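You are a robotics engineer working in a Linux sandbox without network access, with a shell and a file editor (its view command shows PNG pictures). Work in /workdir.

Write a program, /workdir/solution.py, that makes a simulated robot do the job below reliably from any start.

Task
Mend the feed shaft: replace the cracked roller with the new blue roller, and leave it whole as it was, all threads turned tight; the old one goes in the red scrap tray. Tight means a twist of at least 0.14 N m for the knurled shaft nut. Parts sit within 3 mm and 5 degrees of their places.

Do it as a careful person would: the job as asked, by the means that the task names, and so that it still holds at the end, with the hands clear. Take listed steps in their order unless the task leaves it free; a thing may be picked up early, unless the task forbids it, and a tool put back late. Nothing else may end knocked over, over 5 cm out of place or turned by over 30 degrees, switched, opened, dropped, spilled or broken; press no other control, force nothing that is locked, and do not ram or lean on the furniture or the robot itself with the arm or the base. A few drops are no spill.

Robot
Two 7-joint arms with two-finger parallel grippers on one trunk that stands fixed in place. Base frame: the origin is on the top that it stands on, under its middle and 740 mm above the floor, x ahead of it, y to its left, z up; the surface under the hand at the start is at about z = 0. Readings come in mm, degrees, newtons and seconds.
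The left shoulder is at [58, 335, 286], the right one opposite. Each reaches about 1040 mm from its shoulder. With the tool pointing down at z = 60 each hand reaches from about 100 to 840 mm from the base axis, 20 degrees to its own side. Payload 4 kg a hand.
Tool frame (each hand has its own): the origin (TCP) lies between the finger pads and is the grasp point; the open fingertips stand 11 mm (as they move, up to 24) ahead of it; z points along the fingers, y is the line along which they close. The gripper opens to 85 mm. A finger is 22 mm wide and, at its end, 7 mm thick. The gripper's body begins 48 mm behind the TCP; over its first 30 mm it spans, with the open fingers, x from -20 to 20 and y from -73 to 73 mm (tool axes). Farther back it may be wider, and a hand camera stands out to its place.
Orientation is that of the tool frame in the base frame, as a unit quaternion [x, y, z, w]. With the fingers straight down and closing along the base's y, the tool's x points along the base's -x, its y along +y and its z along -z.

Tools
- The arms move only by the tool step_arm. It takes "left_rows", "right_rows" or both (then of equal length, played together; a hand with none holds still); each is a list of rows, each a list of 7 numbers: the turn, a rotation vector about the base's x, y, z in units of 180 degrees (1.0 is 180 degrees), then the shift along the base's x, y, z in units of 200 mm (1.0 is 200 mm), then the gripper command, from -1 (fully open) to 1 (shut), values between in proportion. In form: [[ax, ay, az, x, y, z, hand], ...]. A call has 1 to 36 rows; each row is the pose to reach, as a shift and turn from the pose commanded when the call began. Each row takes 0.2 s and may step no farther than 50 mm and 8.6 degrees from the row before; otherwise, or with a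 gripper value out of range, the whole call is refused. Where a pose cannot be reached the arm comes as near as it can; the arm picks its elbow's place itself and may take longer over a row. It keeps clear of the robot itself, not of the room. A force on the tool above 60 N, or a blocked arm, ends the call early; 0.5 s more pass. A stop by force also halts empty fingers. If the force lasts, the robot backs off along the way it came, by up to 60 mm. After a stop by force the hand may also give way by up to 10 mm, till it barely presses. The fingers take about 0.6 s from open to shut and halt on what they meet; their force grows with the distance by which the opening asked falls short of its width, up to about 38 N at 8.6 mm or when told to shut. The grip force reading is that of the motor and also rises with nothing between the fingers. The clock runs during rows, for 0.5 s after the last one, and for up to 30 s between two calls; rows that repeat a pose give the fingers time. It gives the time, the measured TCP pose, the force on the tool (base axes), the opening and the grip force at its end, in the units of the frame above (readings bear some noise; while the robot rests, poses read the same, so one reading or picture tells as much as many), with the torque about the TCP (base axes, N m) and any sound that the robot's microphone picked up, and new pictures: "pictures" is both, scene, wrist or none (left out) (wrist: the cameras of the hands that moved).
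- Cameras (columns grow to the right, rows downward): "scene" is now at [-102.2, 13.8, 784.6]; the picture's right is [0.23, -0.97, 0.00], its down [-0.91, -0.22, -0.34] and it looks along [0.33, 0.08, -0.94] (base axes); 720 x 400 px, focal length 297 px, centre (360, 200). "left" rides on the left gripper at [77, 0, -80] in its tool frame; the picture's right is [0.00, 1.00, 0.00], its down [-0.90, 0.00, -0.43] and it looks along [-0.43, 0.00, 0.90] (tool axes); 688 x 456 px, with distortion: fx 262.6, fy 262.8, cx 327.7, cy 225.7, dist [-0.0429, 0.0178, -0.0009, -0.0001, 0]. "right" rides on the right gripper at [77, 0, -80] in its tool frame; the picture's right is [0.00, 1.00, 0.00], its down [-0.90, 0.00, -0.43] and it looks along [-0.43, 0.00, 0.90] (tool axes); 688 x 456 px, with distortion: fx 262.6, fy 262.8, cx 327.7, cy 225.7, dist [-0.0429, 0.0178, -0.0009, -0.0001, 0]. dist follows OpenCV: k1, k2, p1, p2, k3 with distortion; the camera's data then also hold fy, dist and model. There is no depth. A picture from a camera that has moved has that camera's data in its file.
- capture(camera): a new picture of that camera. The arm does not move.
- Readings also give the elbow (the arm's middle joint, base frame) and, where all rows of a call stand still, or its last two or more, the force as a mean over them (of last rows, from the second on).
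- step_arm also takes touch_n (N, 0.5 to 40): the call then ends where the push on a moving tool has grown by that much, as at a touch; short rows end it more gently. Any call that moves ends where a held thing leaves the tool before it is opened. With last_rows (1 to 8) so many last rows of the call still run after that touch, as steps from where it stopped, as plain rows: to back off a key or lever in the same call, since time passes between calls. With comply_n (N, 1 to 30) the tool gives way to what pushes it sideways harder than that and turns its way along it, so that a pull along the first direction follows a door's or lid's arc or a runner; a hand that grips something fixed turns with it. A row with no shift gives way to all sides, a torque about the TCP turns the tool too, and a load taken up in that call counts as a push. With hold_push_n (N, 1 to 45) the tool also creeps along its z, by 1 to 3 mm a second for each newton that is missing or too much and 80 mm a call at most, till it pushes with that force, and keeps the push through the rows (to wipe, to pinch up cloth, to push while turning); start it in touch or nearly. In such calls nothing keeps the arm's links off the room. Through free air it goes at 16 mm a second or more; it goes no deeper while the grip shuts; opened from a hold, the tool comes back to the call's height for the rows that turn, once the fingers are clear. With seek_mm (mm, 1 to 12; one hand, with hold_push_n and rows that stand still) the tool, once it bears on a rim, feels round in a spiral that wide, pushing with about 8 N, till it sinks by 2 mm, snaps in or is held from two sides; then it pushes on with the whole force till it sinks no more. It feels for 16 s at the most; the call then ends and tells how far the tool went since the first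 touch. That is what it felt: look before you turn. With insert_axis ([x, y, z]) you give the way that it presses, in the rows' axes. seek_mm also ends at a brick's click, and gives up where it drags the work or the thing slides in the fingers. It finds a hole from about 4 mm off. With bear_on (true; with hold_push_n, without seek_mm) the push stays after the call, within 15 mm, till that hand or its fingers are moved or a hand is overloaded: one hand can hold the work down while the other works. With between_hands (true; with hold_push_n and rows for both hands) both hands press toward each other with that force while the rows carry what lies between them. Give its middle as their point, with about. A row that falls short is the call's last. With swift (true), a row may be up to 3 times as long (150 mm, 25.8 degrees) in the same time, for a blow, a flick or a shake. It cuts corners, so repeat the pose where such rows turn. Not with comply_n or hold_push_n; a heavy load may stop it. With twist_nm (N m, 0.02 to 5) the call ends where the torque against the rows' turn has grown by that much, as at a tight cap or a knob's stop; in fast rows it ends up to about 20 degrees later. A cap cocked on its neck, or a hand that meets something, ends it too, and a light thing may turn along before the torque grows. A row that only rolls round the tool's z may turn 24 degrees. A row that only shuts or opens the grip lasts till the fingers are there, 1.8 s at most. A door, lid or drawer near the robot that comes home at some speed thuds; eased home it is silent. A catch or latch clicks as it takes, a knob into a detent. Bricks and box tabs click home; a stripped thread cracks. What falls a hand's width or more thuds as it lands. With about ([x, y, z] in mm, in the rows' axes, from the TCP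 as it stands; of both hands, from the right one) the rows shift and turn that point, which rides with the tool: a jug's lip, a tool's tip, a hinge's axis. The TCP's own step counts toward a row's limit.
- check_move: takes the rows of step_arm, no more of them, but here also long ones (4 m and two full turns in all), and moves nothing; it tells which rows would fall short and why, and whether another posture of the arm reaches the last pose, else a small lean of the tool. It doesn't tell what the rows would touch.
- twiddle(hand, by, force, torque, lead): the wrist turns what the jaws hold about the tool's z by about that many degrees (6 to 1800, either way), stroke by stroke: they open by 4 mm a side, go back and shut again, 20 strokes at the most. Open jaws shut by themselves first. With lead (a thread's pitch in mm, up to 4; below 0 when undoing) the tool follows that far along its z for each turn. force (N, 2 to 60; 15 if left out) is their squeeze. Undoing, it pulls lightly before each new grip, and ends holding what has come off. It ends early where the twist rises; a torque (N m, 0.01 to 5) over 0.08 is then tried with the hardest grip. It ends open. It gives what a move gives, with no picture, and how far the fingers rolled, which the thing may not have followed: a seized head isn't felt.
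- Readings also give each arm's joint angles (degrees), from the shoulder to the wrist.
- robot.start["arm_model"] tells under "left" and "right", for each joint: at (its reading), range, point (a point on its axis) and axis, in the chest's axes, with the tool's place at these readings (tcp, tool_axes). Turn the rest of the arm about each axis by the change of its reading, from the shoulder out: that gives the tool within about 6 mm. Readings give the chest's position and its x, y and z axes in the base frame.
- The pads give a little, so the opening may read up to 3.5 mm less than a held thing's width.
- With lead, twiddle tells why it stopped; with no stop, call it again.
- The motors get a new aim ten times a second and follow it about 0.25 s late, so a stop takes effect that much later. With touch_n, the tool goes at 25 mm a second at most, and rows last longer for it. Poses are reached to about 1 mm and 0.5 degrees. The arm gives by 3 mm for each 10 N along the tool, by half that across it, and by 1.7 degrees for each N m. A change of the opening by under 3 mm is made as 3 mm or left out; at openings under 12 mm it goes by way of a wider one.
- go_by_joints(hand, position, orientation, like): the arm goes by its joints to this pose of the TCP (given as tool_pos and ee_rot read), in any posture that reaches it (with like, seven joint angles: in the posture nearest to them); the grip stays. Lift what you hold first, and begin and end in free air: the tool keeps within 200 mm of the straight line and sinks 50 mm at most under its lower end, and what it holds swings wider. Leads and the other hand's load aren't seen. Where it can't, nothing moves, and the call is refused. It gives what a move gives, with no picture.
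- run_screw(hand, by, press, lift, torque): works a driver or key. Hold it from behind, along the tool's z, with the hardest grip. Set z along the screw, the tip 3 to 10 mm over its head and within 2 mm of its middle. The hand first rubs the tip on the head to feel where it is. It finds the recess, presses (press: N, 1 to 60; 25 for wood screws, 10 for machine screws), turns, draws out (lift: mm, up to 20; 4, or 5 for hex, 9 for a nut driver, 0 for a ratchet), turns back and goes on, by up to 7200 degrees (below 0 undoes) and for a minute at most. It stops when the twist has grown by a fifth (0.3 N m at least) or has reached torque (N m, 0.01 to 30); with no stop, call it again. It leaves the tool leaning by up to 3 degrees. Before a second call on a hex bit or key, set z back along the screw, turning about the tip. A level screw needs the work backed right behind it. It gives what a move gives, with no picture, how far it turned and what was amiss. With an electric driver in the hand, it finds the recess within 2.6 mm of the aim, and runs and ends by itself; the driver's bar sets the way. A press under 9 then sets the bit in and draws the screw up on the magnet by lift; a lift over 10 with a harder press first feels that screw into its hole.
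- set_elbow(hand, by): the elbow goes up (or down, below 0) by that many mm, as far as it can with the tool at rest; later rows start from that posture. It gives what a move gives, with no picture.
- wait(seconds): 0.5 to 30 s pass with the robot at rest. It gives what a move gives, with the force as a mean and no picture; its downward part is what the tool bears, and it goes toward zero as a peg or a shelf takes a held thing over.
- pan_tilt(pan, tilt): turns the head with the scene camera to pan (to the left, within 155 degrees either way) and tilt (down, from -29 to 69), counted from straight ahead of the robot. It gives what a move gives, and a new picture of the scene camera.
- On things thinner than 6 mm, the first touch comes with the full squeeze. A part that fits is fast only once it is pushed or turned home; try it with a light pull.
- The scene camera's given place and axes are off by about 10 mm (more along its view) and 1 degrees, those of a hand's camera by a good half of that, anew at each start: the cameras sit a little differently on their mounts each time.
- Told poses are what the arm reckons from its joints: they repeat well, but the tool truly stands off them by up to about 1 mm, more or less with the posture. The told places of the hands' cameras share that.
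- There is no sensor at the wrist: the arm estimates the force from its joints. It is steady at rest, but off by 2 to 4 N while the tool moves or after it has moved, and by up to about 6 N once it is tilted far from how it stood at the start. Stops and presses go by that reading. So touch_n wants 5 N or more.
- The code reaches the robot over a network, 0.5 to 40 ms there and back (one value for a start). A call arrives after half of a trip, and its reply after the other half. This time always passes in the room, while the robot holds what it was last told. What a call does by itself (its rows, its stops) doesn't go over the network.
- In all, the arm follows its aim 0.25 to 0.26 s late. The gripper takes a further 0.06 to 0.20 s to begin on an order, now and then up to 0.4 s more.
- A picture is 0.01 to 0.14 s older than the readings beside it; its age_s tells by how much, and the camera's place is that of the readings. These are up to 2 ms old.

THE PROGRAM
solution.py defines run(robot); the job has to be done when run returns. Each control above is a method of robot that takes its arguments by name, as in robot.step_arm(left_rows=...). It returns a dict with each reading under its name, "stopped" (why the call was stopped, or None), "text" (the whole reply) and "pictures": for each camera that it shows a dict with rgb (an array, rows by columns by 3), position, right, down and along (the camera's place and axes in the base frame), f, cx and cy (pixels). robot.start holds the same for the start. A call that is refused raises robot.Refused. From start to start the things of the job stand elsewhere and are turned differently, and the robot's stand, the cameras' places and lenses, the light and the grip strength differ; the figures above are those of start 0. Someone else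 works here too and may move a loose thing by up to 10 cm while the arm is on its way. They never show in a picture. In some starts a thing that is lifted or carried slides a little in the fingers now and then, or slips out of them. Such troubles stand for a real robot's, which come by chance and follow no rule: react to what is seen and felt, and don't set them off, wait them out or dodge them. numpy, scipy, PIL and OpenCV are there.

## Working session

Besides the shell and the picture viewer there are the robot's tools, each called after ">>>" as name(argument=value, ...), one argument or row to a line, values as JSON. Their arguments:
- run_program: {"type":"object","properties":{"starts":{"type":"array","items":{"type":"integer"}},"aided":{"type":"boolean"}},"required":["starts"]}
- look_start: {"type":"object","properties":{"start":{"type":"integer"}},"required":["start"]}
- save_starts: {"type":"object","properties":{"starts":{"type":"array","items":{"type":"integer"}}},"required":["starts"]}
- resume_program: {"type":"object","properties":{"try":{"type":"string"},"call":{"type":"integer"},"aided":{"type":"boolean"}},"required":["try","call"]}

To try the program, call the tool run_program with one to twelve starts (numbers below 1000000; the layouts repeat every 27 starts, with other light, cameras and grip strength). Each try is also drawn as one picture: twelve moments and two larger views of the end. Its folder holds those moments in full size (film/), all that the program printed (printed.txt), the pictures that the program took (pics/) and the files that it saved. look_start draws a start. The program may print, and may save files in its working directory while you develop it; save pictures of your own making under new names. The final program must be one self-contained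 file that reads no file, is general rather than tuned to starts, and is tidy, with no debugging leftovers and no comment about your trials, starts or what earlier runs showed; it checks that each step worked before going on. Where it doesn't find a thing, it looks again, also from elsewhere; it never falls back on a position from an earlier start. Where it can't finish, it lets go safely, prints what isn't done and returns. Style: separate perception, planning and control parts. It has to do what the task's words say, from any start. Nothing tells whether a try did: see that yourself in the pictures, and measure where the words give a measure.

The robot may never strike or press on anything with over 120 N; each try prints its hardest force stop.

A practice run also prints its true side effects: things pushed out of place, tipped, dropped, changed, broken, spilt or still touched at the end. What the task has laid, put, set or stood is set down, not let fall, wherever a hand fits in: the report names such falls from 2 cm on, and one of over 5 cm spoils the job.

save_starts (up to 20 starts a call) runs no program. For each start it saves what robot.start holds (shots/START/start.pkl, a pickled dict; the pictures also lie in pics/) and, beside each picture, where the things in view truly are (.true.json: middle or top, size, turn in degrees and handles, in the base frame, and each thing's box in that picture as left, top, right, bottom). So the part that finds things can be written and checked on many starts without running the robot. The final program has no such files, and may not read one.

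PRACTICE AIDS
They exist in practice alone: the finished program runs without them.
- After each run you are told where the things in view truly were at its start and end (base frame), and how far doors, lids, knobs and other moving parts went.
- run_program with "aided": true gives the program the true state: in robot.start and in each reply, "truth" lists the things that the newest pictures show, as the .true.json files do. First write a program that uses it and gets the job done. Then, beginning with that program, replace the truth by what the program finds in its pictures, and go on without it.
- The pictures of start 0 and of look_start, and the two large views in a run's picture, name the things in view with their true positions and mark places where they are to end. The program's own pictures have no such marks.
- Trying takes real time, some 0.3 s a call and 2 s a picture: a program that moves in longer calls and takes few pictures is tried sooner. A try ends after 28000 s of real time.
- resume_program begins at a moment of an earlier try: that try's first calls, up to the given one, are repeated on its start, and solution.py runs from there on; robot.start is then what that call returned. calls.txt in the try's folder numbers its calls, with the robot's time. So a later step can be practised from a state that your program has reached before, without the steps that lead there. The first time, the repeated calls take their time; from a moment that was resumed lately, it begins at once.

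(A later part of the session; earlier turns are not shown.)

```bash
cd /workdir && cat src/e_job.py
```

```text
# ======================================================================================
# The job
# ======================================================================================

STEPS = ([(part, "table") for part in (NUT, PULLEY, BUSH, ROLLER, SPACER)] + [(CRACKED, "tray")]
         + [(part, "shaft") for part in (SPARE, SPACER, ROLLER, BUSH, PULLEY, NUT)])
ATTEMPTS = 24
MOUNT_VIEWS = 5
SLIDE = 1.3                         # a part that has slid farther in the fingers is set down and taken anew
LIGHT_GRIP = NUT.diameter - 4.5     # the opening at which the fingers turn the nut, but slip once it is seated
AIMED_TWIST, LEAST_TWIST = 0.3, 0.22    # in N m: enough over the 0.14 asked for to allow for the reading's error


class Job:
    """Takes the parts to their goals one by one, checking each step and trying again after a setback."""

    def __init__(self, robot):
        self.robot = robot
        self.world = World({hand: Linkage(robot.start, hand) for hand in HANDS})
        self.planner = Planner(self.world)
        self.arms = {hand: Arm(robot, hand, self.world) for hand in HANDS}
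        self.arm = None         # the one at work
        self.way = None         # the approach that it is on, if it is not at the height for travel
        self.gripped_at = None  # where its camera saw the held part when it took it
        self.slides = []        # the parts that were seen to have slid in the fingers
        self.settled = set()    # the parts that a hand has put where they are; the nut only once it is tight
        self.steps = list(STEPS)

    def run(self):
        self.survey()
        while self.steps:
            try:
                self.deliver(*self.steps[0])
            except Unfinished as reason:
                if not self.can_wait(self.steps[0][0]):
                    raise
                print(f"Left for the end: {reason}.")
            self.steps.pop(0)
            if not self.steps and not self.is_at(CRACKED, "tray"):
                self.steps.append((CRACKED, "tray"))
        self.withdraw()

    def can_wait(self, part):
        """Whether the shaft can be built up again without first bringing this part to its goal."""
        return part is CRACKED and self.arm.hold is None and self.world.is_next_on_shaft(SPARE)

    def deliver(self, part, goal):
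        for _ in range(ATTEMPTS):
            try:
                self.ascend()
                if self.arm.hold is None:
                    self.take_stock(part)
                    if not self.is_at(part, goal):
                        self.fetch(part, goal)
                        self.ascend()
                if self.arm.hold:
                    self.put(goal)
                if self.is_at(part, goal):
                    return
            except Setback as setback:
                print(f"Trying again: {setback}.")
        raise Unfinished(f"the {part.name} could not be brought to the {goal}")

    def take_stock(self, part):
        """Make sure that the places of the shaft, the spare and this part are known."""
        if all(arm.mount is None for arm in self.arms.values()):
            self.measure_shaft()
        for needed in (SPARE, part):
            if needed not in self.world.rests:
                self.search(needed)

    def is_at(self, part, goal):
        rest = self.world.rests.get(part)
        if rest is None or rest.on_shaft != (goal == "shaft"):
            return False
        return goal == "table" or (part in self.settled and (goal == "shaft" or rest.floor == TRAY_FLOOR))

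    @contextmanager
    def trying(self, hand, pose):
        """Have the planner shun this pose if what is done there meets with a setback."""
        try:
            yield
        except Setback as setback:
            if not isinstance(setback, Slip):
                self.planner.failed.append((hand, pose))
            raise

    # ---- finding things ----

    def survey(self):
        """Find the fixed things with the head's camera, and choose the hand to begin with."""
        views, ahead = [], grid(np.arange(100, 300, 10), np.arange(-250, 250, 10), 0)
        for turn in (-25, 25, 0, -70, 70):
            pan = float(np.clip(self.robot.start["head pan, tilt"][0] + turn, -150, 150))
            picture = self.robot.pan_tilt(pan=pan, tilt=69)["pictures"]["scene"]
            views.insert(0, View(picture, Camera.of(picture), ahead, self.world.arm_balls()))
            if len(views) >= 3 and survey(views, self.world):
                break
        else:
            raise Unfinished("the shaft, the tray and the leaflet were not all found")
        spare = glimpse_spare(views[0], self.world)
        if spare is not None:
            self.world.last_seen[SPARE] = spare
        self.arm = self.arms[self.planner.first_hand()]

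    def measure_shaft(self):
        """Correct the survey from close by, and with that the mount of the hand's camera."""
        arm, world = self.arm, self.world
        ways = self.planner.approaches(arm.hand, Hold.usual(NUT, 0), world.rests[NUT])
        azimuth = min(ways, key=lambda way: way.cost).azimuth if ways else arm.pose[3]
        high = np.r_[world.shaft[:2], LEAFLET[2]]
        for view in self.views_from(self.planner.viewpoints(arm.hand, arm.camera_at, high, azimuth, 5)):
            xy = find_shaft_top(view, world)
            if xy is not None:
                break
        else:
            raise Unfinished("the hand's camera does not find the shaft")
        world.shift(xy - world.shaft[:2])
        views, xy = self.calibrate(NUT, self.viewpoints_of(NUT, azimuth))
        world.shift(xy - world.shaft[:2])
        refine_survey(views, world)

    def calibrate_second_hand(self, wanted):
        """Measure the mount of the camera on a part that it can view from close by, near the one that is wanted."""
        rests, shoulder, choices = self.world.rests, self.world.linkages[self.arm.hand].shoulder, []
        for part, rest in rests.items():
            if rest.on_shaft and part is not wanted:
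                continue
            x, y = rest.xy - shoulder[:2]
            poses = self.viewpoints_of(part, np.degrees(np.arctan2(y, x)))
            if len(poses) == MOUNT_VIEWS:
                cost = (min(pose[2] for pose in poses) - rest.centre(part)[2] + 100 * (rest.lying is not None)
                        + np.linalg.norm(rest.xy - rests[wanted].xy) / 20)
                choices.append((cost, part, poses))
        if not choices:
            raise Setback(f"the {self.arm.hand} camera has no part to be measured on")
        _, part, poses = min(choices, key=lambda choice: choice[0])
        xy = self.calibrate(part, poses)[1]
        if not rests[part].on_shaft:
            rests[part].xy = xy

    def viewpoints_of(self, part, azimuth):
        rest = self.world.rests[part]
        top = np.r_[rest.xy, 2 * rest.centre(part)[2] - rest.floor]
        return self.planner.viewpoints(self.arm.hand, self.arm.camera_at, top, azimuth, MOUNT_VIEWS)

    def calibrate(self, part, poses):
        """Measure the mount of the hand's camera by viewing a part from these poses. Gives the views and its xy."""
        arm = self.arm
        if poses and abs(poses[-1][3] - arm.pose[3]) < abs(poses[0][3] - arm.pose[3]):
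            poses.reverse()
        views = list(self.views_from(poses))
        result = fit_mount(views, self.world, part)
        if result is None:
            self.planner.failed += [(arm.hand, pose) for pose in poses]
            if views and not self.world.rests[part].on_shaft:
                self.look_again(part)
            raise Setback(f"the {arm.hand} camera could not be measured on the {part.name}")
        arm.mount, xy = result
        return views, xy

    def views_from(self, poses):
        """Look from each of these poses that the hand can get to."""
        for pose in poses:
            try:
                with self.trying(self.arm.hand, pose):
                    self.travel(pose, 85)
            except Setback as setback:
                print(f"Leaving out a view: {setback}.")
            else:
                yield self.arm.look()

    def notice_changes(self, view):
        """Bring the places of the tray and the loose parts up to date, as far as the view has them."""
        world = self.world
        if tray_has_moved(view, world):
            place, fit = find_tray(view, world)
            if fit > GOOD_FIT:
                world.tray = place
        for part, rest in list(world.rests.items()):
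            if not rest.on_shaft and has_gone(view, world, part):
                self.relocate(view, part)

    def relocate(self, view, part):
        """Look for a part that is not where it was; if this view does not show it, it counts as lost."""
        self.world.last_seen[part] = self.world.rests.pop(part).xy
        rest = find_part(view, self.world, part, self.world.last_seen[part])
        if rest:
            self.world.rests[part] = rest

    def look_again(self, part):
        """Give a part that may be moving the time to come to rest, and find it anew."""
        self.robot.wait(seconds=1.5)
        self.relocate(self.arm.look(), part)

    def search(self, part):
        """Look over the shaft and the table, beginning where the part was last seen, till it is found."""
        world = self.world
        near = world.last_seen.get(part, world.shaft[:2])
        self.robot.wait(seconds=2)
        if part in world.last_seen and self.look_on_shaft(part):
            return
        points = world.table_points(25, 10)
        points = points[world.distance(points + 15 * UP, (*HANDS, "tray", "plate")) > 10] + 10 * UP
        weights = 1 / (1 + (np.linalg.norm(points[:, :2] - near, axis=-1) / 120) ** 3)
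        for looks in range(24):
            arms = [arm for arm in self.arms.values() if arm is self.arm or arm.mount is not None or looks >= 4]
            offers = [(*self.planner.lookout(arm.hand, arm.camera_at, arm.pose, points, weights), arm) for arm in arms]
            pose, _, self.arm = max(offers, key=lambda offer: offer[1] * (3 if offer[2] is self.arm else 1))
            if pose is None:
                break
            for view in self.views_from([pose]):
                self.notice_changes(view)
                rest = find_part(view, world, part)
                if rest and self.confirm(part, rest):
                    return
                weights[in_view(view, world, points)] *= 0.02
        raise Unfinished(f"the {part.name} was not found")

    def confirm(self, part, rest):
        """Take a closer look at what seems to be the part. Tells whether it is."""
        arm, world = self.arm, self.world
        world.rests[part] = rest
        poses = self.planner.viewpoints(arm.hand, arm.camera_at, rest.centre(part) + 30 * UP, arm.pose[3], 1)
        for view in self.views_from(poses):
            self.relocate(view, part)
        return part in world.rests

    def look_on_shaft(self, part):
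        """See whether a part that was lost at the shaft has slid down it."""
        arm, world = self.arm, self.world
        if np.linalg.norm(world.last_seen[part] - world.shaft[:2]) > 25 or not world.is_next_on_shaft(part):
            return False
        ways = self.planner.approaches(arm.hand, Hold.usual(NUT, 0), world.on_shaft(NUT.seat))
        if not ways:
            return False
        self.travel(min(ways, key=lambda way: way.cost + abs(way.azimuth - arm.pose[3]) / 10).poses[0], 85)
        height = find_on_shaft(arm.look(), world, part)
        if height is not None:
            world.rests[part] = world.on_shaft(height)
        return height is not None

    # ---- getting about ----

    def travel(self, pose, opening=None):
        """Take the working hand to a pose in free air, with the other arm out of its way."""
        arm = self.arm
        arm.resync()
        self.make_way(between(arm.pose, pose, 5))
        if opening is not None:
            arm.opening = opening
        route = self.planner.route(arm.hand, arm.pose, pose, max(arm.opening, arm.width))
        if route is None or not arm.can_follow(route):
            if arm.wrist_is_flipped:
                arm.right_wrist(self.planner.perch(arm.hand, arm.pose))
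            raise Setback(f"there is no free way for the {arm.hand} arm")
        for leg in route:
            arm.move(leg)
            arm.raise_elbow()

    def make_way(self, poses):
        """Move the idle arm aside, if the working one would come near it at these poses."""
        idle = self.arms[other(self.arm.hand)]
        idle.resync()
        for pose in self.planner.retreats(idle.hand, idle.pose, poses):
            route = self.planner.route(idle.hand, idle.pose, pose, idle.width)
            if route and idle.can_follow(route):
                for leg in route:
                    idle.move(leg)
                return

    def begin(self, way, opening=None):
        """Go to the top of an approach, and make sure that the hand can get down it."""
        top = way.poses[0]
        sweep = [way.poses[-1] + [0, 0, 0, side * way.stroke, 0] for side in (-1, 1) if way.stroke]
        self.make_way(np.vstack([between(self.arm.pose, top, 5), way.poses, *sweep]))
        self.travel(top, opening)
        if not self.arm.can_follow([*way.poses[1:], *sweep]):
            raise Setback(f"the {way.hand} arm cannot get down to the {way.hold.part.name}'s place from this side")
        self.way = way

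    def ascend(self):
        """Go back up the approach that the hand is on."""
        arm, way = self.arm, self.way
        if way is None:
            return
        if arm.hold is None and arm.opening < way.hold.opening:
            arm.jaws(way.hold.opening)
        if way.rest.on_shaft:
            clear = SHAFT_TOP + 5 + way.hold.below - arm.pose[2]
            if arm.hold and clear > 0 and arm.shift(clear * UP, 5, touch=25):
                raise Setback(f"the {way.hold.part.name} sticks on the shaft")
            arm.shift(max(TRAVEL - arm.pose[2], 0) * UP, 20)
        else:
            above = way.poses[way.poses[:, 2] > arm.pose[2] + 1]
            self.way = replace(way, poses=above[:-1])       # should the arm be blocked, it cuts the corner next time
            arm.move(above[::-1], step=30)
        self.way = None

    # ---- taking a part ----

    def fetch(self, part, goal):
        way = self.planner.pickup(part, goal, self.arm.hand, {hand: arm.pose[3] for hand, arm in self.arms.items()})
        if way is None:
            raise Unfinished(f"no hand can get at the {part.name}")
        self.arm = self.arms[way.hand]
        with self.trying(way.hand, way.poses[-1]):
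            if self.arm.mount is None:
                self.calibrate_second_hand(part)
                return
            self.begin(way, way.hold.opening)
            if way.rest.on_shaft:
                self.take_from_shaft(way)
            else:
                self.take_from_table(way)

    def take_from_table(self, way):
        arm, part = self.arm, way.hold.part
        arm.move(way.poses[1:-2])
        self.aim(way, -3)
        if arm.move(way.poses[-2:], step=5, touch=12):
            arm.move(way.poses[-3], step=20)
            self.look_again(part)
            raise Setback(f"the fingers met something over the {part.name}")
        self.aim(way, -1)
        self.grasp(way)

    def aim(self, way, stage):
        """Look at the part from this stage of the approach, and move the approach and the hand onto it."""
        arm, part = self.arm, way.hold.part
        view = arm.look()
        rest, fit = refit(view, part, way.rest, 14 if stage < -1 else 6)
        if fit < POOR_FIT:
            self.look_again(part)
            raise Setback(f"the {part.name} is not where it was")
        self.world.rests[part] = rest
        self.notice_changes(view)
        way.poses[:, :2] += rest.xy - way.rest.xy
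        if rest.lying is not None:
            way.poses[:, 3] += wrap(rest.lying - way.rest.lying)
        way.rest = rest
        if self.planner.room_along(way) < 0:
            raise Setback(f"there is no room for the hand at the {part.name}")
        if np.abs(arm.measured - way.poses[stage])[[0, 1, 3]].max() > 1:
            arm.settle(way.poses[stage])

    def grasp(self, way):
        """Shut the jaws on the part, and see how it sits in them."""
        arm, part = self.arm, way.hold.part
        if arm.opening:
            arm.jaws(0)
        rest = self.world.rests.pop(part)
        self.settled.discard(part)
        if not way.hold.fits(arm.width):
            self.world.last_seen[part] = rest.xy
            raise Setback(f"the jaws shut at {arm.width:.0f} mm, which is not the {part.name}")
        arm.hold = way.hold
        self.gripped_at = None
        if not rest.on_shaft and rest.lying is None:
            view, pose = arm.look(at_held=True), arm.measured
            offset = refit(view, part, rest, 4)[0].xy - pose[:2]
            arm.hold = replace(way.hold, out=offset @ heading(pose[3])[:2], below=pose[2] - rest.floor,
                               sure=way.hold.sure and not self.world.may_lean(part, rest))
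            self.gripped_at = fit_held(view, arm.hold, pose)

    def take_from_shaft(self, way):
        arm, part = self.arm, way.hold.part
        arm.move(way.poses[-1] + [0, 0, min(15, TRAVEL - way.poses[-1, 2]), 0, 0], step=15)
        if arm.move(way.poses[-1], step=5, touch=15):
            raise Setback(f"the fingers met something over the {part.name}")
        if part is NUT:
            self.unscrew(way)
        self.grasp(way)

    def unscrew(self, way):
        """Undo the nut stroke by stroke, till a light pull lifts it."""
        arm, rest = self.arm, self.world.rests[NUT]
        for _ in range(int((THREAD_TURNS + 3) * 180 / way.stroke)):
            self.wind_back(way, -way.stroke)
            self.turn_nut(2 * way.stroke, 0)
            if rest.floor > THREAD_START - 0.8 * PITCH and not arm.shift(10 * UP, 2, touch=8):
                return
        raise Setback("the nut does not come off")

    def wind_back(self, way, to):
        """Let go of the nut and roll the wrist to the start of a stroke, this far from the approach's azimuth."""
        arm, rest = self.arm, self.world.rests[NUT]
        start = Hold.usual(NUT, 0).pose(rest.xy, rest.floor, way.azimuth + to)
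        arm.roll(start[3] - arm.pose[3], 0, way.hold.opening)
        arm.resync()
        if np.abs(arm.pose - start).max() > 0.3:
            arm.move(start, step=5)

    def turn_nut(self, by, opening):
        """Grip the nut and turn it, following its thread."""
        rest = self.world.rests[NUT]
        height = np.clip(rest.floor + PITCH * by / 360, NUT.seat, THREAD_START)
        self.arm.roll(by, height - rest.floor, opening)
        rest.floor = height
        if not Hold.usual(NUT, 0).fits(self.arm.width):
            self.world.last_seen[NUT] = self.world.rests.pop(NUT).xy
            raise Setback("the nut is not between the fingers")

    # ---- putting it down ----

    def put(self, goal):
        arm = self.arm
        way = self.planner.putdown(arm.hand, arm.hold, goal, arm.pose)
        if way is None:
            raise Unfinished(f"there is no place to put the {arm.hold.part.name}")
        arm.hold = way.hold
        with self.trying(way.hand, way.poses[-1]):
            self.begin(way)
            if not way.rest.on_shaft:
                self.set_down(way)
                return
        self.check_hold()
        if way.hold.part is NUT:
            self.screw_on(way)
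        else:
            self.slide_on(way)

    def check_hold(self):
        """Make sure that the part sits in the jaws as when it was taken. Each time that it does not, allow more."""
        arm, part = self.arm, self.arm.hold.part
        if self.gripped_at is not None:
            slid = abs(fit_held(arm.look(at_held=True), arm.hold, arm.measured) - self.gripped_at)
            if slid > SLIDE * (1 + self.slides.count(part)):
                self.slides.append(part)
                raise self.doubt_hold("has slid in the fingers")

    def doubt_hold(self, trouble):
        """The setback after which the held part is stood on the table and taken anew."""
        self.arm.hold = replace(self.arm.hold, sure=False)
        return Setback(f"the {self.arm.hold.part.name} {trouble}")

    def underside(self):
        """The height of the held part's underside."""
        return self.arm.hold.base(self.arm.measured)[2]

    def lower(self, height, touch):
        """Lower the held part till it bears on something, but not below this height. Tells whether it bears."""
        for _ in range(6):
            before = self.underside()
            if not self.arm.shift((height + self.arm.hold.below - self.arm.pose[2]) * UP, 2.8, touch):
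                return False
            if self.underside() > before - 1:
                break
        return True

    def release(self, rest):
        hold, self.arm.hold = self.arm.hold, None
        self.world.rests[hold.part] = rest
        self.settled.add(hold.part)
        self.arm.jaws(hold.opening)

    def set_down(self, way):
        """Set the held part down on the table or in the tray."""
        arm, part, floor = self.arm, way.hold.part, way.rest.floor
        self.check_spot(way)
        arm.move(way.poses[1:-2])
        if floor == TRAY_FLOOR:
            self.check_spot(way)
        arm.move(way.poses[-2], step=10, touch=10)
        if not self.lower(floor - 14, touch=5) or self.underside() > floor + 9:
            self.planner.taken.append(way.rest.xy)
            raise Setback(f"the {part.name} did not come to stand at the right height")
        self.release(replace(way.rest, xy=arm.hold.base(arm.measured)[:2]))
        arm.move(way.poses[-2:-4:-1], step=20)
        view = arm.look()
        self.notice_changes(view)
        if part in self.world.rests:
            rest, fit = refit(view, part, self.world.rests[part], 8)
            if fit > POOR_FIT and rest.lying is None:
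                self.world.rests[part] = rest
            else:
                self.look_again(part)

    def check_spot(self, way):
        """Make sure that the tray is still there, or that the spot of the table is bare."""
        view = self.arm.look()
        self.notice_changes(view)
        if way.rest.floor == TRAY_FLOOR:
            if np.linalg.norm(self.world.tray[:2] - way.rest.xy) > 8:
                raise Setback("the tray has been moved")
        elif not is_bare(view, np.r_[way.rest.xy, 0] + np.vstack([circle(r, 0) for r in (8, 20, 32)])):
            self.planner.taken.append(way.rest.xy)
            raise Setback("the spot for the part is not bare")

    def meet_shaft(self, way, depth):
        """Bring the held part's bore over the shaft's end, and down below this height, feeling for the way."""
        arm = self.arm
        for width in (4, 4, 5):
            arm.settle(arm.hold.pose(way.rest.xy, SHAFT_TOP + 7, way.azimuth))
            self.lower(SHAFT_SHOULDER - 7, touch=6)
            if (self.underside() < depth or arm.seek(width)) and self.underside() < depth:
                break
            arm.shift((SHAFT_TOP + 7 - self.underside()) * UP, 5)
        else:
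            raise self.doubt_hold("does not go onto the shaft")
        if np.linalg.norm(arm.hold.base(arm.measured)[:2] - way.rest.xy) > (way.hold.part.diameter / 2 + BORE) / 2:
            raise self.doubt_hold("has missed the shaft")

    def slide_on(self, way):
        """Put the held part on the shaft and take it down to its seat."""
        part = way.hold.part
        self.meet_shaft(way, SHAFT_TOP - 7)
        for _ in range(5):
            if not self.lower(part.seat - 12, touch=8):
                raise self.doubt_hold("finds no seat on the shaft")
            if self.underside() < part.seat + 6:
                self.release(self.world.on_shaft(part.seat))
                return
            self.arm.wobble()
        raise self.doubt_hold("does not go down to its seat")

    def screw_on(self, way):
        """Set the nut on its thread, run it down with a light grip, and tighten it."""
        arm, world = self.arm, self.world
        self.meet_shaft(way, THREAD_START + 2.5)
        arm.shift(-UP, 5)
        arm.hold, world.rests[NUT] = None, world.on_shaft(THREAD_START)
        self.turn_nut(-way.stroke, 0)
        for turns in (THREAD_TURNS, 0.7, 0.7, 0.7):
            for _ in range(int(np.ceil(turns * 180 / way.stroke))):
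                self.wind_back(way, way.stroke)
                self.turn_nut(-2 * way.stroke, LIGHT_GRIP)
            if self.tighten(way) > LEAST_TWIST and self.tighten(way) > LEAST_TWIST:
                break
        else:
            raise Setback("the nut does not get tight")
        if find_on_shaft(arm.look(), world, NUT) == THREAD_START:
            world.rests[NUT].floor = THREAD_START
            raise Setback("the nut has jammed above its seat")
        self.settled.add(NUT)

    def tighten(self, way):
        """Turn the nut in small steps, with the hardest grip, till it resists. Gives the twist felt on letting go."""
        arm = self.arm
        self.wind_back(way, way.stroke)
        slack = arm.twist
        for _ in range(16):
            self.turn_nut(-2.5, 0)
            if arm.twist - slack > AIMED_TWIST:
                break
        held = arm.twist
        arm.jaws(way.hold.opening)
        return held - arm.twist

    # ---- ending ----

    def withdraw(self):
        self.ascend()
        self.arm.shift(50 * UP, 30)

    def give_up(self, reason):
        """Put down what is held, clear the hands, and tell what is left to do."""
        for _ in range(4 if self.arm else 0):
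            try:
                self.ascend()
                if self.arm.hold is None:
                    break
                self.put("table")
                self.ascend()
            except (Setback, Unfinished, self.robot.Refused) as trouble:
                print(f"Trouble in clearing the hand: {trouble}.")
        print(f"Not finished: {reason}.")
        print("Left to do: " + ", ".join(f"{part.name} to the {goal}" for part, goal in self.steps) + ".")


def run(robot):
    job = Job(robot)
    try:
        job.run()
    except (Setback, Unfinished, robot.Refused) as reason:
        job.give_up(reason)
    else:
        print("Done: the new roller is on the shaft, the nut is tight, and the cracked roller is in the tray.")
```

```bash
cd /workdir && sed -n 325,395p src/a_model.py; sed -n 1,215p src/b_perception.py
```

```text
            found.append(np.maximum(to_box(points, self.tray, TRAY), -inside))
        if "plate" not in skip:
            found.append(to_box(points, self.shaft, PLATE))
        if "shaft" not in skip:
            found += [to_post(points, self.shaft, 27, 46), to_post(points, self.shaft, 8, SHAFT_TOP)]
        for part, rest in self.rests.items():
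            if part not in skip and not (rest.on_shaft and "shaft" in skip):
                radius = part.diameter / 2 if rest.lying is None else np.hypot(part.diameter, part.height) / 2
                found.append(to_post(points, rest.xy, radius, 2 * rest.centre(part)[2] - rest.floor))
        for hand, linkage in self.linkages.items():
            found += [to_post(points, linkage.shoulder, 48, 290),
                      to_rod(points, linkage.shoulder - 36 * UP, linkage.shoulder, 64)]
            if hand not in skip:
                elbow, tcp, axes = self.arms[hand]
                wrist = tcp - linkage.tool * axes[:, 2]
                found += [to_rod(points, linkage.shoulder, elbow, 55), to_rod(points, elbow, wrist, 50),
                          to_rod(points, wrist, tcp - 100 * axes[:, 2], 60),
                          np.linalg.norm(points - tcp - axes @ [15, 0, -60], axis=-1) - 100]
        return np.minimum.reduce(found)

    def arm_balls(self):
        """Balls (x, y, z, radius) along both arms, from their feet to their wrists."""
        centres = []
        for hand, linkage in self.linkages.items():
            elbow, tcp, axes = self.arms[hand]
            joints = [linkage.shoulder * [1, 1, 0], linkage.shoulder, elbow, tcp - linkage.tool * axes[:, 2]]
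            centres += [np.linspace(a, b, 12) for a, b in zip(joints, joints[1:])]
        return np.insert(np.vstack(centres), 3, 48, axis=1)

    def inside_table(self, points):
        """How far within the table's edge the points lie."""
        return (TABLE - np.abs(local(points, self.table)[..., :2])).min(-1)

    def floor(self, points):
        """The height of what a part would stand on at these points."""
        low = points * [1, 1, 0]
        return np.select([to_box(low, self.tray, TRAY) < 0, to_box(low, self.shaft, PLATE) < 0],
                         [TRAY_FLOOR, PLATE[2]], 0.0)

    def table_points(self, step, edge):
        """A grid over the table's top that keeps `edge` from its rim."""
        x, y = (np.arange(edge - half, half - edge, step) for half in TABLE)
        return placed(self.table, grid(x, y, 0))

    def open_table(self, camera, hand):
        """The nearest points of bare table that this hand's camera should have in its picture."""
        points = self.table_points(18, 30)
        points = points[camera.frames(points) & (self.distance(points, HANDS) > 20)]
        points = points[np.argsort(np.linalg.norm(points - camera.position, axis=-1))[:300]]
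        return points[self.in_sight(camera.position, points, (hand,))]

    def in_sight(self, eye, points, skip=()):
        """Whether no known thing stands between the eye and each of the points."""
        rays = eye + np.linspace(0.1, 0.98, 40)[:, None, None] * (points - eye)
        return self.distance(rays, skip).min(0) > 0

    @staticmethod
    def _to_mast(points):
        return np.minimum.reduce([to_post(points, (0, 0), 48, 85), to_box(points, (-20, 0, 0), (102, 32, 114), 86),
                                  to_rod(points, (0, 0, 110), (-115, 0, 650), 22)])

    def _to_leaflet(self, points):
        """The card's place is less certain toward its top, so a margin grows with the height."""
        normal = unit(np.array([0, -LEAFLET[2], LEAFLET_LEAN]))
        face = (local(points, self.leaflet) + [0, LEAFLET[1], 0]) @ normal
        return np.maximum(face, to_box(points, self.leaflet, LEAFLET)) - np.clip(points[..., 2] / 6, 0, 8)

    def _to_wall(self, points):
        """Walls may stand at the table's ends and at its edge behind the leaflet."""
        p = local(points, self.table)
        return np.minimum(TABLE[0] - np.abs(p[..., 0]), TABLE[1] - p[..., 1]) - 10


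# ======================================================================================
# Perception: shapes of known size are fitted to the colours and edges of the pictures
# ======================================================================================

POOR_FIT, GOOD_FIT = 0.3, 0.45     # the least colour score for a thing that is expected there, and one that isn't
GROUNDS = {0.0: "table", TRAY_FLOOR: "red", PLATE[2]: "plate"}     # the colour of the floor at each height
MOUNT_SPREAD = np.array([4, 4, 9, 0.5, 0.5, 0.5])    # how far a hand's camera tends to be shifted and turned
SIGHT = 440.0                      # up to this distance a hand's camera makes out the smallest part


def ramp(x, zero, one):
    return np.clip((x - zero) / (one - zero), 0, 1)


def in_batches(function, rows):
    return np.concatenate([function(rows[i:i + 4000]) for i in range(0, len(rows), 4000)])


def maximise(score, start, spans, steps, rounds=3):
    """The best values and their score: a grid round the start, then finer grids round the best."""
    best, spans, steps = np.array(start, float), np.array(spans, float), np.array(steps, float)
    for _ in range(rounds):
        counts = np.round(spans / steps)
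        trials = best + grid(*(np.arange(-n, n + 1) for n in counts)) * steps
        scores = in_batches(score, trials)
        best, spans, steps = trials[scores.argmax()], np.minimum(spans, steps), steps / 3
    return best, scores.max()


class Camera:
    """A camera's place and lens."""

    def __init__(self, lens, position, axes):
        self.lens, self.position, self.axes = lens, position, axes

    @classmethod
    def of(cls, picture):
        axes = np.stack([picture["right"], picture["down"], picture["along"]], -1).astype(float)
        lens = {key: picture[key] for key in ("f", "fy", "cx", "cy", "dist") if key in picture}
        lens["size"] = np.array(picture["rgb"].shape[1::-1])
        return cls(lens, np.array(picture["position"], float), axes)

    def remounted(self, error):
        """The camera as it truly sits, given its mount's shift and turn in its own axes."""
        turn = Rotation.from_rotvec(error[3:], degrees=True).as_matrix()
        return Camera(self.lens, self.position + self.axes @ error[:3], self.axes @ turn)

    def project(self, points):
        p = (points - self.position) @ self.axes
        x, y = np.clip(np.moveaxis(p[..., :2] / np.maximum(p[..., 2:], 1e-3), -1, 0), -3, 3)
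        k1, k2, p1, p2, _ = self.lens.get("dist", np.zeros(5))
        r = x * x + y * y
        gain = 1 + k1 * r + k2 * r * r
        u = x * gain + 2 * p1 * x * y + p2 * (r + 2 * x * x)
        v = y * gain + 2 * p2 * x * y + p1 * (r + 2 * y * y)
        return np.stack([self.lens["f"] * u + self.lens["cx"],
                         self.lens.get("fy", self.lens["f"]) * v + self.lens["cy"]], -1)

    def frames(self, points, margin=2):
        """Whether the points lie within the picture."""
        pixels = self.project(points)
        return ((pixels > margin) & (pixels < self.lens["size"] - 1 - margin)).all(-1)


class View:
    """A picture. Colours are judged against the table's own, which takes out the light's tint."""

    def __init__(self, picture, camera, table_points, robot_balls):
        self.camera = camera
        self.rgb = cv2.GaussianBlur(picture["rgb"][..., :3].astype(np.float32), (0, 0), 0.8) + 4
        self.free = np.ones(self.rgb.shape[:2], np.float32)     # 0 where the robot itself is in the way
        for *centre, radius in robot_balls:
            depth = (centre - camera.position) @ camera.axes[:, 2]
            if depth > 2 * radius:
                u, v = camera.project(np.array(centre))
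                cv2.circle(self.free, (int(u), int(v)), int(radius * camera.lens["f"] / depth), 0, -1)
        shown = table_points[self.sample(self.free, table_points) > 0.99]
        colours = self.sample(self.rgb, shown) if len(shown) > 20 else self.rgb[self.free > 0]
        self.table_colour = np.median(colours, 0)
        self._maps = {}

    def sample(self, image, points):
        """The image's values at these points of the room; 0 outside the picture."""
        return self.sample_pixels(image, self.camera.project(points))

    @staticmethod
    def sample_pixels(image, pixels):
        flat = pixels.reshape(-1, 2).astype(np.float32)
        padded = np.resize(flat, (len(flat) // 1024 + 1, 1024, 2)) if len(flat) else np.zeros((1, 1, 2), np.float32)
        values = cv2.remap(image, padded, None, cv2.INTER_LINEAR).reshape(-1, *image.shape[2:])
        return values[:len(flat)].reshape(pixels.shape[:-1] + image.shape[2:])

    @cached_property
    def tones(self):
        """Redness, blueness and lightness beside the table's, as logarithms."""
        r, g, b = np.moveaxis(np.log(self.rgb / self.table_colour), -1, 0)
        return cv2.GaussianBlur(r - g, (0, 0), 0.8), cv2.GaussianBlur(b - g, (0, 0), 0.8), g

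    @cached_property
    def slopes(self):
        image = self.rgb / self.table_colour
        return cv2.Sobel(image, -1, 1, 0, scale=1 / 8), cv2.Sobel(image, -1, 0, 1, scale=1 / 8)

    def colour(self, name):
        """How much each pixel looks like this colour, from 0 to 1."""
        if name not in self._maps:
            red, blue, light = self.tones
            tests = {
                "table": [(red, -0.06, -0.03), (red, 0.2, 0.12), (blue, 0.12, 0.06), (blue, -0.25, -0.15),
                          (light, -1.6, -1.2)],
                "card": [(red, 0, -0.04), (red, -0.25, -0.18), (blue, 0.1, 0.15), (light, -0.6, -0.3)],
                "plate": [(red, -0.08, -0.14), (red, -0.5, -0.4), (blue, 0.15, 0.25), (light, 0.3, 0.1)],
                "red": [(red, 0.35, 0.55), (blue, -0.25, -0.1)],
                "blue": [(red, -0.28, -0.42), (blue, 0.25, 0.4)],
                "green": [(red, -0.22, -0.36), (blue, 0.25, 0.12)],
                "brass": [(red, -0.15, -0.05), (red, 0.55, 0.4), (blue, -0.14, -0.26)],
                "steel": [(blue - red, 0.12, 0.2), (red, -0.32, -0.24), (blue, 0, 0.06), (light, -1.1, -0.7)],
                "grey": [(red, 0.45, 0.3), (red, -0.25, -0.15), (blue, 0.04, 0.1), (light, -1.5, -1.1)],
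                "dark": [(light, -0.5, -0.9)],
                "black": [(red, -0.35, -0.25), (red, 0.3, 0.2), (blue, -0.35, -0.2), (light, -0.8, -1.2)],
            }[name]
            self._maps[name] = np.prod([ramp(*test) for test in tests], 0).astype(np.float32)
        return self._maps[name]

    def over_fingers(self, points, margin):
        """Whether the points show in the part of the picture that the hand itself never reaches into."""
        fingertips = np.argmin(self.free.min(1))
        return self.camera.frames(points, margin) & (self.camera.project(points)[..., 1] < fingertips - margin)

    def shows(self, name, points):
        return self.sample(self.colour(name), points)

    def blur_at(self, points):
        """How many mm an edge is blurred by, as far off as these points."""
        return max(2.0, 2 * np.linalg.norm(self.camera.position - points.mean(0)) / self.camera.lens["f"])

    def edge(self, points, tangents):
        """How strong an edge runs through each point in the given direction."""
        pixels = self.camera.project(points)
        along = unit(self.camera.project(points + 0.3 * tangents) - pixels)
        across = sum(sign * self.sample_pixels(slope, pixels) * along[..., k:k + 1]
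                     for sign, slope, k in zip((1, -1), self.slopes, (1, 0)))
        return np.sqrt(np.linalg.norm(across, axis=-1))


def circle(radius, z, start=0, end=360, count=20):
    """Points on an arc round the z axis."""
    return radius * heading(np.linspace(start, end, count, endpoint=end - start < 360)) + z * UP


def outline(size, out, z, count=9):
    """Points along the sides of a level rectangle, moved outward by `out`."""
    x, y = (np.linspace(8 - half, half - 8, count) for half in size[:2])
    return np.vstack([grid(x, [-size[1] - out, size[1] + out], z), grid([-size[0] - out, size[0] + out], y, z)])


def score_table(view, places, margin):
    inner, outer = (placed(places, outline(TABLE + out, 0, 0, 24)) for out in (-margin, margin))
    filling = placed(places, grid(np.linspace(-0.9, 0.9, 9) * TABLE[0], np.linspace(-0.85, 0.85, 5) * TABLE[1], 0))
    rim = (view.shows("table", inner) - view.shows("table", outer)) * view.sample(view.free, outer)
    return rim.mean(-1) + (view.shows("table", filling) - 0.5 * view.sample(view.free, filling)).mean(-1)


def score_shaft(view, xy):
    """How well a green pulley, over a blue roller, on the grey plate, shows at each xy."""
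    toward = view.camera.position[:2] - xy
    places = np.c_[xy, np.degrees(np.arctan2(toward[:, 1], toward[:, 0]))]
    pulley = np.vstack([circle(16.5, z, -70, 70, 7) for z in (161, 167)])
    roller = np.vstack([circle(15, z, -60, 60, 5) for z in (123, 130)])
    green, blue, plate = (view.shows(name, placed(places, points)).mean(-1) for name, points in
                          (("green", pulley), ("blue", roller), ("plate", circle(31, PLATE[2], -100, 100, 9))))
    return np.sqrt(green) * (blue + plate) / 2


def score_plate(view, places):
    inner, outer = (placed(places, outline(PLATE, out, PLATE[2] / 2)) for out in (-5, 5))
    return (view.shows("plate", inner) * (1 - view.shows("plate", outer))).mean(-1)


def score_tray(view, places):
    """How well the red stops at the tray's rim, as far as that is in the picture."""
    inner, outer, foot = (placed(places, outline(TRAY, *at)) for at in ((-4, TRAY[2]), (4, TRAY[2]), (4, 0)))
    free = view.sample(view.free, inner) * view.sample(view.free, outer)
    step = view.shows("red", inner) - np.minimum(view.shows("red", outer), view.shows("red", foot))
    return (step * free).sum(-1) / np.maximum(free.sum(-1), 0.5 * free.shape[-1])


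def score_leaflet(view, places, margin):
    """How well the card's face shows at each place, with the table beside its foot and its sides."""
    length = np.hypot(LEAFLET_LEAN, LEAFLET[2])

    def on_card(across_and_up):
        across, share = across_and_up[:, 0], across_and_up[:, 1] / length
        return placed(places, np.stack([across, share * LEAFLET_LEAN - LEAFLET[1], share * LEAFLET[2]], -1))

    def rim(out):
        across, up = np.linspace(-190, 190, 14), np.linspace(15, length - 15, 9)
        return on_card(np.vstack([grid(across, -out), grid([-LEAFLET[0] - out, LEAFLET[0] + out], up),
                                  grid(across[::2], length + out)]))

    inner, outer = rim(-margin), rim(margin)
    beside = view.shows("table", outer) + 0.5 * view.sample(view.free, outer) * (1 - view.shows("card", outer))
    return (view.shows("card", inner) * beside - view.shows("table", inner)).mean(-1)


def best_place(score, spots, yaws, spans, steps):
    """The best of the spots at any of the yaws, refined, and its score."""
    trials = np.array([(*spot[:2], yaw) for spot in spots for yaw in yaws]).reshape(-1, 3)
    if len(trials) == 0:
        return None, 0.0
    return maximise(score, trials[in_batches(score, trials).argmax()], spans, steps)
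```

```bash
cd /workdir && cat src/c_planning.py
```

```text
# ======================================================================================
# Planning: which hand, from which side, by which way
# ======================================================================================

AZIMUTHS = np.arange(-180.0, 180.0, 10.0)
TRAVEL = SHAFT_TOP + 46             # the grip point's height on its way from place to place
HOVER = 48.0                        # how far over a part the hand stops to look
LEAST_ROOM, AMPLE_ROOM = 2.0, 25.0  # in mm to things, in degrees to joint limits
RELAY_COST = 18.0                   # of setting a part down on the way
SWITCH_COST = 8.0                   # of changing hands
FAILED_COST = 100.0                 # of trying a pose again that has not worked


@dataclass
class Approach:
    """A hand's way down to where a part rests or is to rest. At the nut, its wrist can roll by `stroke` either way."""
    hand: str
    hold: Hold
    rest: Rest
    poses: np.ndarray
    cost: float
    stroke: float = 0.0

    @property
    def azimuth(self):
        return self.poses[-1, 3]


def cost_of(room):
    return np.where(room < LEAST_ROOM, np.inf, 100 / (np.clip(room, 0, AMPLE_ROOM) + 2))


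def other(hand):
    return HANDS[1 - HANDS.index(hand)]


def between(start, end, count):
    """Poses on the straight way from each start to each end, the start left out."""
    share = np.arange(1, count + 1)[:, None] / count
    return start[..., None, :] + share * (end - start)[..., None, :]


def tilts_at_shaft(part):
    """Low on the shaft the hand has to lean, for the shaft to pass beside its palm."""
    return (0,) if part is NUT else (30,) if part.seat < ROLLER.seat else (0, 20)


class Planner:
    """Chooses among poses by the room that they leave. It moves nothing."""

    def __init__(self, world):
        self.world = world
        self.failed = []        # (hand, pose) that turned out not to work
        self.taken = []         # spots of the table that turned out not to be bare

    def balls(self, hand, poses, opening):
        """The centres and radii of balls that cover the hand and arm at each pose."""
        linkage = self.world.linkages[hand]
        _, elbow, wrist, _ = linkage.solve(poses)
        tcp, axes = tool_frames(poses)
        shape = np.vstack(hand_balls(opening))
        links = [*np.linspace(elbow, wrist, 3, endpoint=False), 0.7 * elbow + 0.3 * linkage.shoulder]
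        centres = tcp[..., None, :] + shape[:, :3] @ np.swapaxes(axes, -1, -2)
        return np.concatenate([centres, np.stack(links, -2)], -2), np.r_[shape[:, 3], [55] * len(links)]

    def room(self, hand, poses, opening, skip=()):
        """The least room round the arm, over the table or to a joint limit, at each pose."""
        centres, radii = self.balls(hand, poses, opening)
        body = len(hand_balls(opening)[0])
        return np.minimum.reduce([(self.world.distance(centres, (hand, *skip)) - radii).min(-1),
                                  (centres[..., :body, 2] - radii[:body]).min(-1),
                                  self.world.linkages[hand].solve(poses)[3]])

    def approaches(self, hand, hold, rest):
        """All workable ways down to a rest with this hold."""
        part, skip = hold.part, self._touchable(hand, hold.part, rest)
        azimuths = AZIMUTHS if rest.lying is None else rest.lying - hold.lying + np.array([0, 180])
        ends = np.array([hold.pose(rest.xy, rest.floor, azimuth) for azimuth in azimuths])
        found = []
        for slant in {0.0, 0.0 if rest.on_shaft else np.clip(np.tan(np.radians(hold.tilt)), -0.6, 0.6)}:
            rise = np.minimum([TRAVEL, 150, 110, 80, HOVER, 12, 0], TRAVEL - ends[0, 2])
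            poses = np.repeat(ends[:, None], len(rise), 1)
            poses[..., :3] += rise[:, None] * UP + slant * np.maximum(rise - 12, 0)[:, None] * heading(poses[..., 3])
            room, stroke = self.room(hand, poses, hold.opening, skip).min(-1), np.zeros(len(ends))
            costs = cost_of(room) + abs(slant) + abs(hold.tilt) / part.height
            if part is NUT and rest.on_shaft:
                costs, stroke = self._strokes(room)
            costs = costs + self.distrust(hand, ends)
            found += [Approach(hand, hold, rest, way, cost, roll) for way, cost, roll
                      in zip(self.world.linkages[hand].unwound(poses), costs, stroke) if np.isfinite(cost)]
        return found

    def room_along(self, way):
        skip = self._touchable(way.hand, way.hold.part, way.rest)
        return self.room(way.hand, way.poses, way.hold.opening, skip).min()

    @staticmethod
    def _touchable(hand, part, rest):
        """What the hand may come close to at this rest. The other arm will make way."""
        return (other(hand), part) + ("shaft",) * rest.on_shaft + ("plate",) * bool(rest.floor >= PLATE[2])

    @staticmethod
    def _strokes(room):
        """For each azimuth, the cost and the reach of the best stroke about it."""
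        reaches = np.arange(2, 8)
        least = np.array([np.min([np.roll(room, k) for k in range(-n, n + 1)], 0) for n in reaches])
        costs = 2 * cost_of(least) + 60 / reaches[:, None] - least / 100
        return costs.min(0) - 12, reaches[costs.argmin(0)] * (AZIMUTHS[1] - AZIMUTHS[0])

    def distrust(self, hand, poses):
        """What each pose costs for being like those that have not worked."""
        costs = np.zeros(len(poses))
        for bad in (pose for side, pose in self.failed if side == hand):
            near = np.linalg.norm(poses[:, :3] - bad[:3], axis=-1) < 12
            unlike = np.hypot(wrap(poses[:, 3] - bad[3]), poses[:, 4] - bad[4])
            costs += near * np.interp(unlike, [12, 20, 70], [FAILED_COST, 20, 3])
        return costs

    @staticmethod
    def holds(part, rest):
        """The holds with which a part can be taken from its rest."""
        if rest.lying is not None:
            return [Hold.level(part, tilt, lying) for lying in (0, 90) for tilt in (0, 20, 30, 45, -25, -45, -55)]
        return [Hold.usual(part, tilt) for tilt in (tilts_at_shaft(part) if rest.on_shaft else (0, 20, 30, -25, -45))]

    @staticmethod
    def makeshift_holds(part, rest):
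        """Holds with little play, off the middle or askew, that will do to take a part out of a cramped place."""
        tilts = () if rest.on_shaft else (0, 20, 45, -25, -45)
        holds = ([Hold.usual(part, tilt) for tilt in tilts] if rest.lying is None else
                 [Hold.level(part, tilt, lying) for tilt in tilts for lying in range(0, 180, 15)])
        return [replace(hold, out=out, sure=False, play=8) for hold in holds for out in (0, -7, 7)]

    def placings(self, hand, hold, goal):
        """The ways to put a part, held so, in the tray or on the shaft."""
        if hold.lying is not None:
            return []
        if goal == "tray":
            return self.approaches(hand, hold, Rest(self.world.tray[:2], TRAY_FLOOR))
        if goal == "shaft" and hold.sure and hold.tilt in tilts_at_shaft(hold.part):
            return self.approaches(hand, hold, self.world.on_shaft(hold.part.seat))
        return []

    def pickup(self, part, goal, hand_in_use, azimuths):
        """The best way to take a part that is to go to the goal; None if there is none."""
        rest, best, least = self.world.rests[part], None, np.inf
        for holds, extra in ((self.holds(part, rest), 0), (self.makeshift_holds(part, rest), RELAY_COST)):
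            for hand, hold in product(HANDS, holds if least > FAILED_COST else []):
                picks = self.approaches(hand, hold, rest)
                puts = self.placings(hand, hold, goal) if picks else []
                fixed = (extra + SWITCH_COST * (hand != hand_in_use)
                         + RELAY_COST * (hold.lying is not None and not hold.can_right))
                for pick in picks:
                    onward = min([RELAY_COST] + [put.cost + abs(put.azimuth - pick.azimuth) / 90 for put in puts])
                    cost = fixed + pick.cost + abs(pick.azimuth - azimuths[hand]) / 200 + onward
                    if cost < least:
                        best, least = pick, cost
        return best

    def putdown(self, hand, hold, goal, pose):
        """The best way to put a held part at its goal or, failing that, on a spot from which it can get there."""
        if hold.lying is not None:
            upright = self.putdown(hand, hold.righted(), goal, pose) if hold.can_right else None
            return upright or self._laying(hand, hold, pose)
        puts = [put for put in self.placings(hand, hold, goal) if put.cost < FAILED_COST]
        if puts:
            return min(puts, key=lambda put: put.cost + abs(put.azimuth - pose[3]) / 90)
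        part = hold.part
        final = [put for side in HANDS for tilt in tilts_at_shaft(part)
                 for put in self.placings(side, Hold.usual(part, tilt), "tray" if part is CRACKED else "shaft")]
        final = min(final, key=lambda put: put.cost + SWITCH_COST * (put.hand != hand), default=None)

        def onward(rest):
            picks = self.approaches(final.hand, final.hold, rest) if final else []
            return min((pick.cost + abs(pick.azimuth - final.azimuth) / 90 for pick in picks), default=100)

        return self._parking(hand, hold, pose, [None], onward)

    def _laying(self, hand, hold, pose):
        """The best way to lay a lying part down where it can be taken again and stood up."""
        holds = [Hold.level(hold.part, tilt, 0) for tilt in (30, -55)]

        def onward(rest):
            return min((pick.cost for again in holds for pick in self.approaches(hand, again, rest)), default=100)

        return self._parking(hand, hold, pose, range(0, 180, 30), onward)

    def _parking(self, hand, hold, pose, lyings, onward):
        """The best way down to a spot of the table, counting the cost of getting onward from there."""
        best, least = None, np.inf
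        for spot, spot_cost in self.parking_spots(hold.part, pose):
            if spot_cost + 2 * cost_of(AMPLE_ROOM) > least:
                break
            for rest in (Rest(spot, lying=lying) for lying in lyings):
                puts = self.approaches(hand, hold, rest)
                rest_cost = spot_cost + onward(rest) if puts else np.inf
                for put in puts:
                    cost = rest_cost + put.cost + abs(put.azimuth - pose[3]) / 90
                    if cost < least:
                        best, least = put, cost
        return best

    def parking_spots(self, part, pose):
        """A spread of open spots of the table, the best first, each with a cost for being hemmed in or far off."""
        world = self.world
        spots = world.table_points(15, 70)
        openness = np.min([world.distance(spots + z * UP, (part, *HANDS)) for z in (10, 100, 200)], 0)
        for xy in self.taken + [rest.xy for known, rest in world.rests.items() if known is SPARE]:
            openness = np.minimum(openness, np.linalg.norm(spots[:, :2] - xy, axis=-1) - 45)
        costs = (0.4 * np.maximum(60 - openness, 0) + 0.05 * np.maximum(150 - world.inside_table(spots), 0)
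                 + (np.linalg.norm(spots[:, :2] - world.shaft[:2], axis=-1)
                    + np.linalg.norm(spots[:, :2] - pose[:2], axis=-1)) / 70)
        open_spots = openness > 25
        for i in np.argsort(costs):
            if open_spots[i]:
                open_spots &= np.linalg.norm(spots - spots[i], axis=-1) > 40
                yield spots[i, :2], costs[i]

    def first_hand(self):
        """The hand that can do the most of the job."""
        world = self.world
        sites = [(NUT, world.rests[NUT]), (CRACKED, world.rests[CRACKED]), (CRACKED, Rest(world.tray[:2], TRAY_FLOOR))]
        sites += [(part, Rest(xy)) for part, xy in world.last_seen.items()]

        def cost(hand, part, rest):
            return min([25] + [way.cost for hold in self.holds(part, rest)
                               for way in self.approaches(hand, hold, rest)])

        return min(HANDS, key=lambda hand: sum(cost(hand, *site) for site in sites))

    def route(self, hand, start, end, opening):
        """The poses to go through, in free air, from one pose to another; None if no way is found."""
        high = [np.r_[pose[:2], max(pose[2], LEAFLET[2] + 40), pose[3:]] for pose in (start, end)]
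        for stops in ([start, end], [start, *high, end]):
            legs = [self._leg(hand, a, b, opening) for a, b in zip(stops, stops[1:])]
            if all(legs):
                return sum(legs, [])
        return None

    def _leg(self, hand, start, end, opening):
        """A route with one corner at the most."""
        def room(paths):
            rooms = in_batches(lambda poses: self.room(hand, poses, opening), paths.reshape(-1, 5))
            return rooms.reshape(paths.shape[:-1]).min(-1)

        wanted = min(room(np.array([start, end])) - 2, 14)
        if room(between(start, end, 24)) >= wanted:
            return [end]
        middle, offsets = (start + end) / 2, np.arange(-210, 211, 70)
        places = grid(middle[0] + offsets, middle[1] + offsets, [TRAVEL + 10, 330, 430])
        places = np.vstack([places, start[:3] + 90 * UP, end[:3] + 90 * UP])
        vias = np.array([(*place, azimuth, tilt) for place in places
                         for azimuth in (start[3], middle[3], end[3]) for tilt in {0, middle[4]}])
        vias = vias[self.room(hand, vias, opening) >= wanted]
        if len(vias) == 0:
            return None
        rooms = np.minimum(room(between(start, vias, 12)), room(between(vias, end, 12)))
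        lengths = np.linalg.norm(vias - start, axis=-1) + np.linalg.norm(vias - end, axis=-1)
        best = (np.minimum(rooms, 14) - lengths / 200).argmax()
        return [vias[best], end] if rooms[best] >= min(wanted, LEAST_ROOM) else None

    def _usable(self, hand, poses):
        """Those of the poses that leave an open hand good room and have not failed before."""
        return poses[(self.room(hand, poses, 85, (other(hand),)) > 16) & (self.distrust(hand, poses) < FAILED_COST / 4)]

    def retreats(self, hand, pose, busy_poses):
        """Poses, the best first, that take an idle arm out of the other's way; none if it is clear of it."""
        busy, busy_radii = self.balls(other(hand), busy_poses, 45)
        linkage = self.world.linkages[hand]
        swing, radius, z = grid(np.arange(-165, 166, 15), (230, 300, 380, 460), (330, 430)).T
        places = linkage.shoulder * [1, 1, 0] + radius[:, None] * heading(swing) + z[:, None] * UP
        roll = np.clip(pose[3] - linkage.solve(pose)[0][0], -110, 110)
        poses = np.vstack([pose, self._usable(hand, np.c_[places, swing + roll, 0 * z])])
        gaps = []
        for candidate in poses:
            centres, radii = self.balls(hand, candidate, 85)
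            gaps.append((np.linalg.norm(busy[..., None, :] - centres, axis=-1) - busy_radii[:, None] - radii).min())
        merit = (np.minimum(gaps, 200) - np.linalg.norm(poses - pose, axis=-1) / 15
                 + np.minimum(self.world.inside_table(poses[:, :3]), 0) / 5)
        return [] if gaps[0] > 90 else [poses[i] for i in np.argsort(-merit)[:8] if gaps[i] > gaps[0] + 20]

    def perch(self, hand, pose):
        """A pose high above the table, not far from this one, with room for turning the wrist over."""
        linkage, turns = self.world.linkages[hand], np.arange(-30, 31, 10)
        swing = linkage.solve(pose)[0][0] + turns
        poses = np.c_[linkage.shoulder * [1, 1, 0] + 450 * heading(swing) + (LEAFLET[2] + 130) * UP, swing, 0 * swing]
        return poses[(self.room(hand, poses, 85) - np.abs(turns) / 10).argmax()]

    def viewpoints(self, hand, camera_at, target, azimuth, count):
        """Poses, as unlike as can be, from which the hand's camera has a point in good view."""
        dx, dy, dz, turn, tilt = grid((-45, 0, 45), (-45, 0, 45), (45, 80, 130), np.arange(-75, 76, 25), (0, 25)).T
        poses = self.world.linkages[hand].unwound(np.c_[target + np.c_[dx, dy, dz], azimuth + turn, tilt])
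        poses = self._usable(hand, poses[np.abs(poses[:, 3] - azimuth) < 90])
        good, looks, rim = [], [], target + circle(10, 3, count=8)
        for pose in poses:
            camera = camera_at(pose)
            u, v = camera.project(target) / camera.lens["size"]
            if 0.25 < u < 0.75 and 0.15 < v < 0.52 and self.world.in_sight(camera.position, rim, HANDS).all():
                good.append(pose)
                looks.append(np.r_[(target - camera.position) @ camera.axes, 70 * heading(pose[3]), 2 * pose[4]])
        if not good:
            return []
        chosen = [int(np.linalg.norm(np.array(good) - np.r_[target + 45 * UP, azimuth, 0], axis=-1).argmin())]
        while len(chosen) < min(count, len(good)):
            gaps = np.linalg.norm(np.array(looks)[:, None] - np.array(looks)[chosen], axis=-1).min(-1)
            chosen.append(int(gaps.argmax()))
        return sorted((good[i] for i in chosen), key=lambda pose: pose[3])

    def lookout(self, hand, camera_at, pose, points, weights):
        """The pose from which the hand's camera sees the most of these points of the table, and their weight."""
        places = self.world.table_points(70, 40)
        places = places[np.argsort(np.linalg.norm(places - points[weights.argmax()], axis=-1))[:40]]
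        poses = np.array([(*place[:2], TRAVEL + 30, azimuth, 0) for place in places for azimuth in AZIMUTHS[::4]])
        poses = self._usable(hand, self.world.linkages[hand].unwound(poses))
        shown = []
        for candidate in poses:
            camera = camera_at(candidate)
            shown.append(camera.frames(points, 25) & (camera.project(points)[:, 1] < 0.6 * camera.lens["size"][1])
                         & (np.linalg.norm(points - camera.position, axis=-1) < SIGHT))
        best, most, merit = None, 0.0, 0.0
        for i in np.argsort([-weights[mask].sum() for mask in shown])[:24]:
            seen = weights[shown[i]][self.world.in_sight(camera_at(poses[i]).position, points[shown[i]], HANDS)].sum()
            if seen / (1 + np.linalg.norm(poses[i] - pose) / 1000) > merit:
                best, most, merit = poses[i], seen, seen / (1 + np.linalg.norm(poses[i] - pose) / 1000)
        return best, most
```

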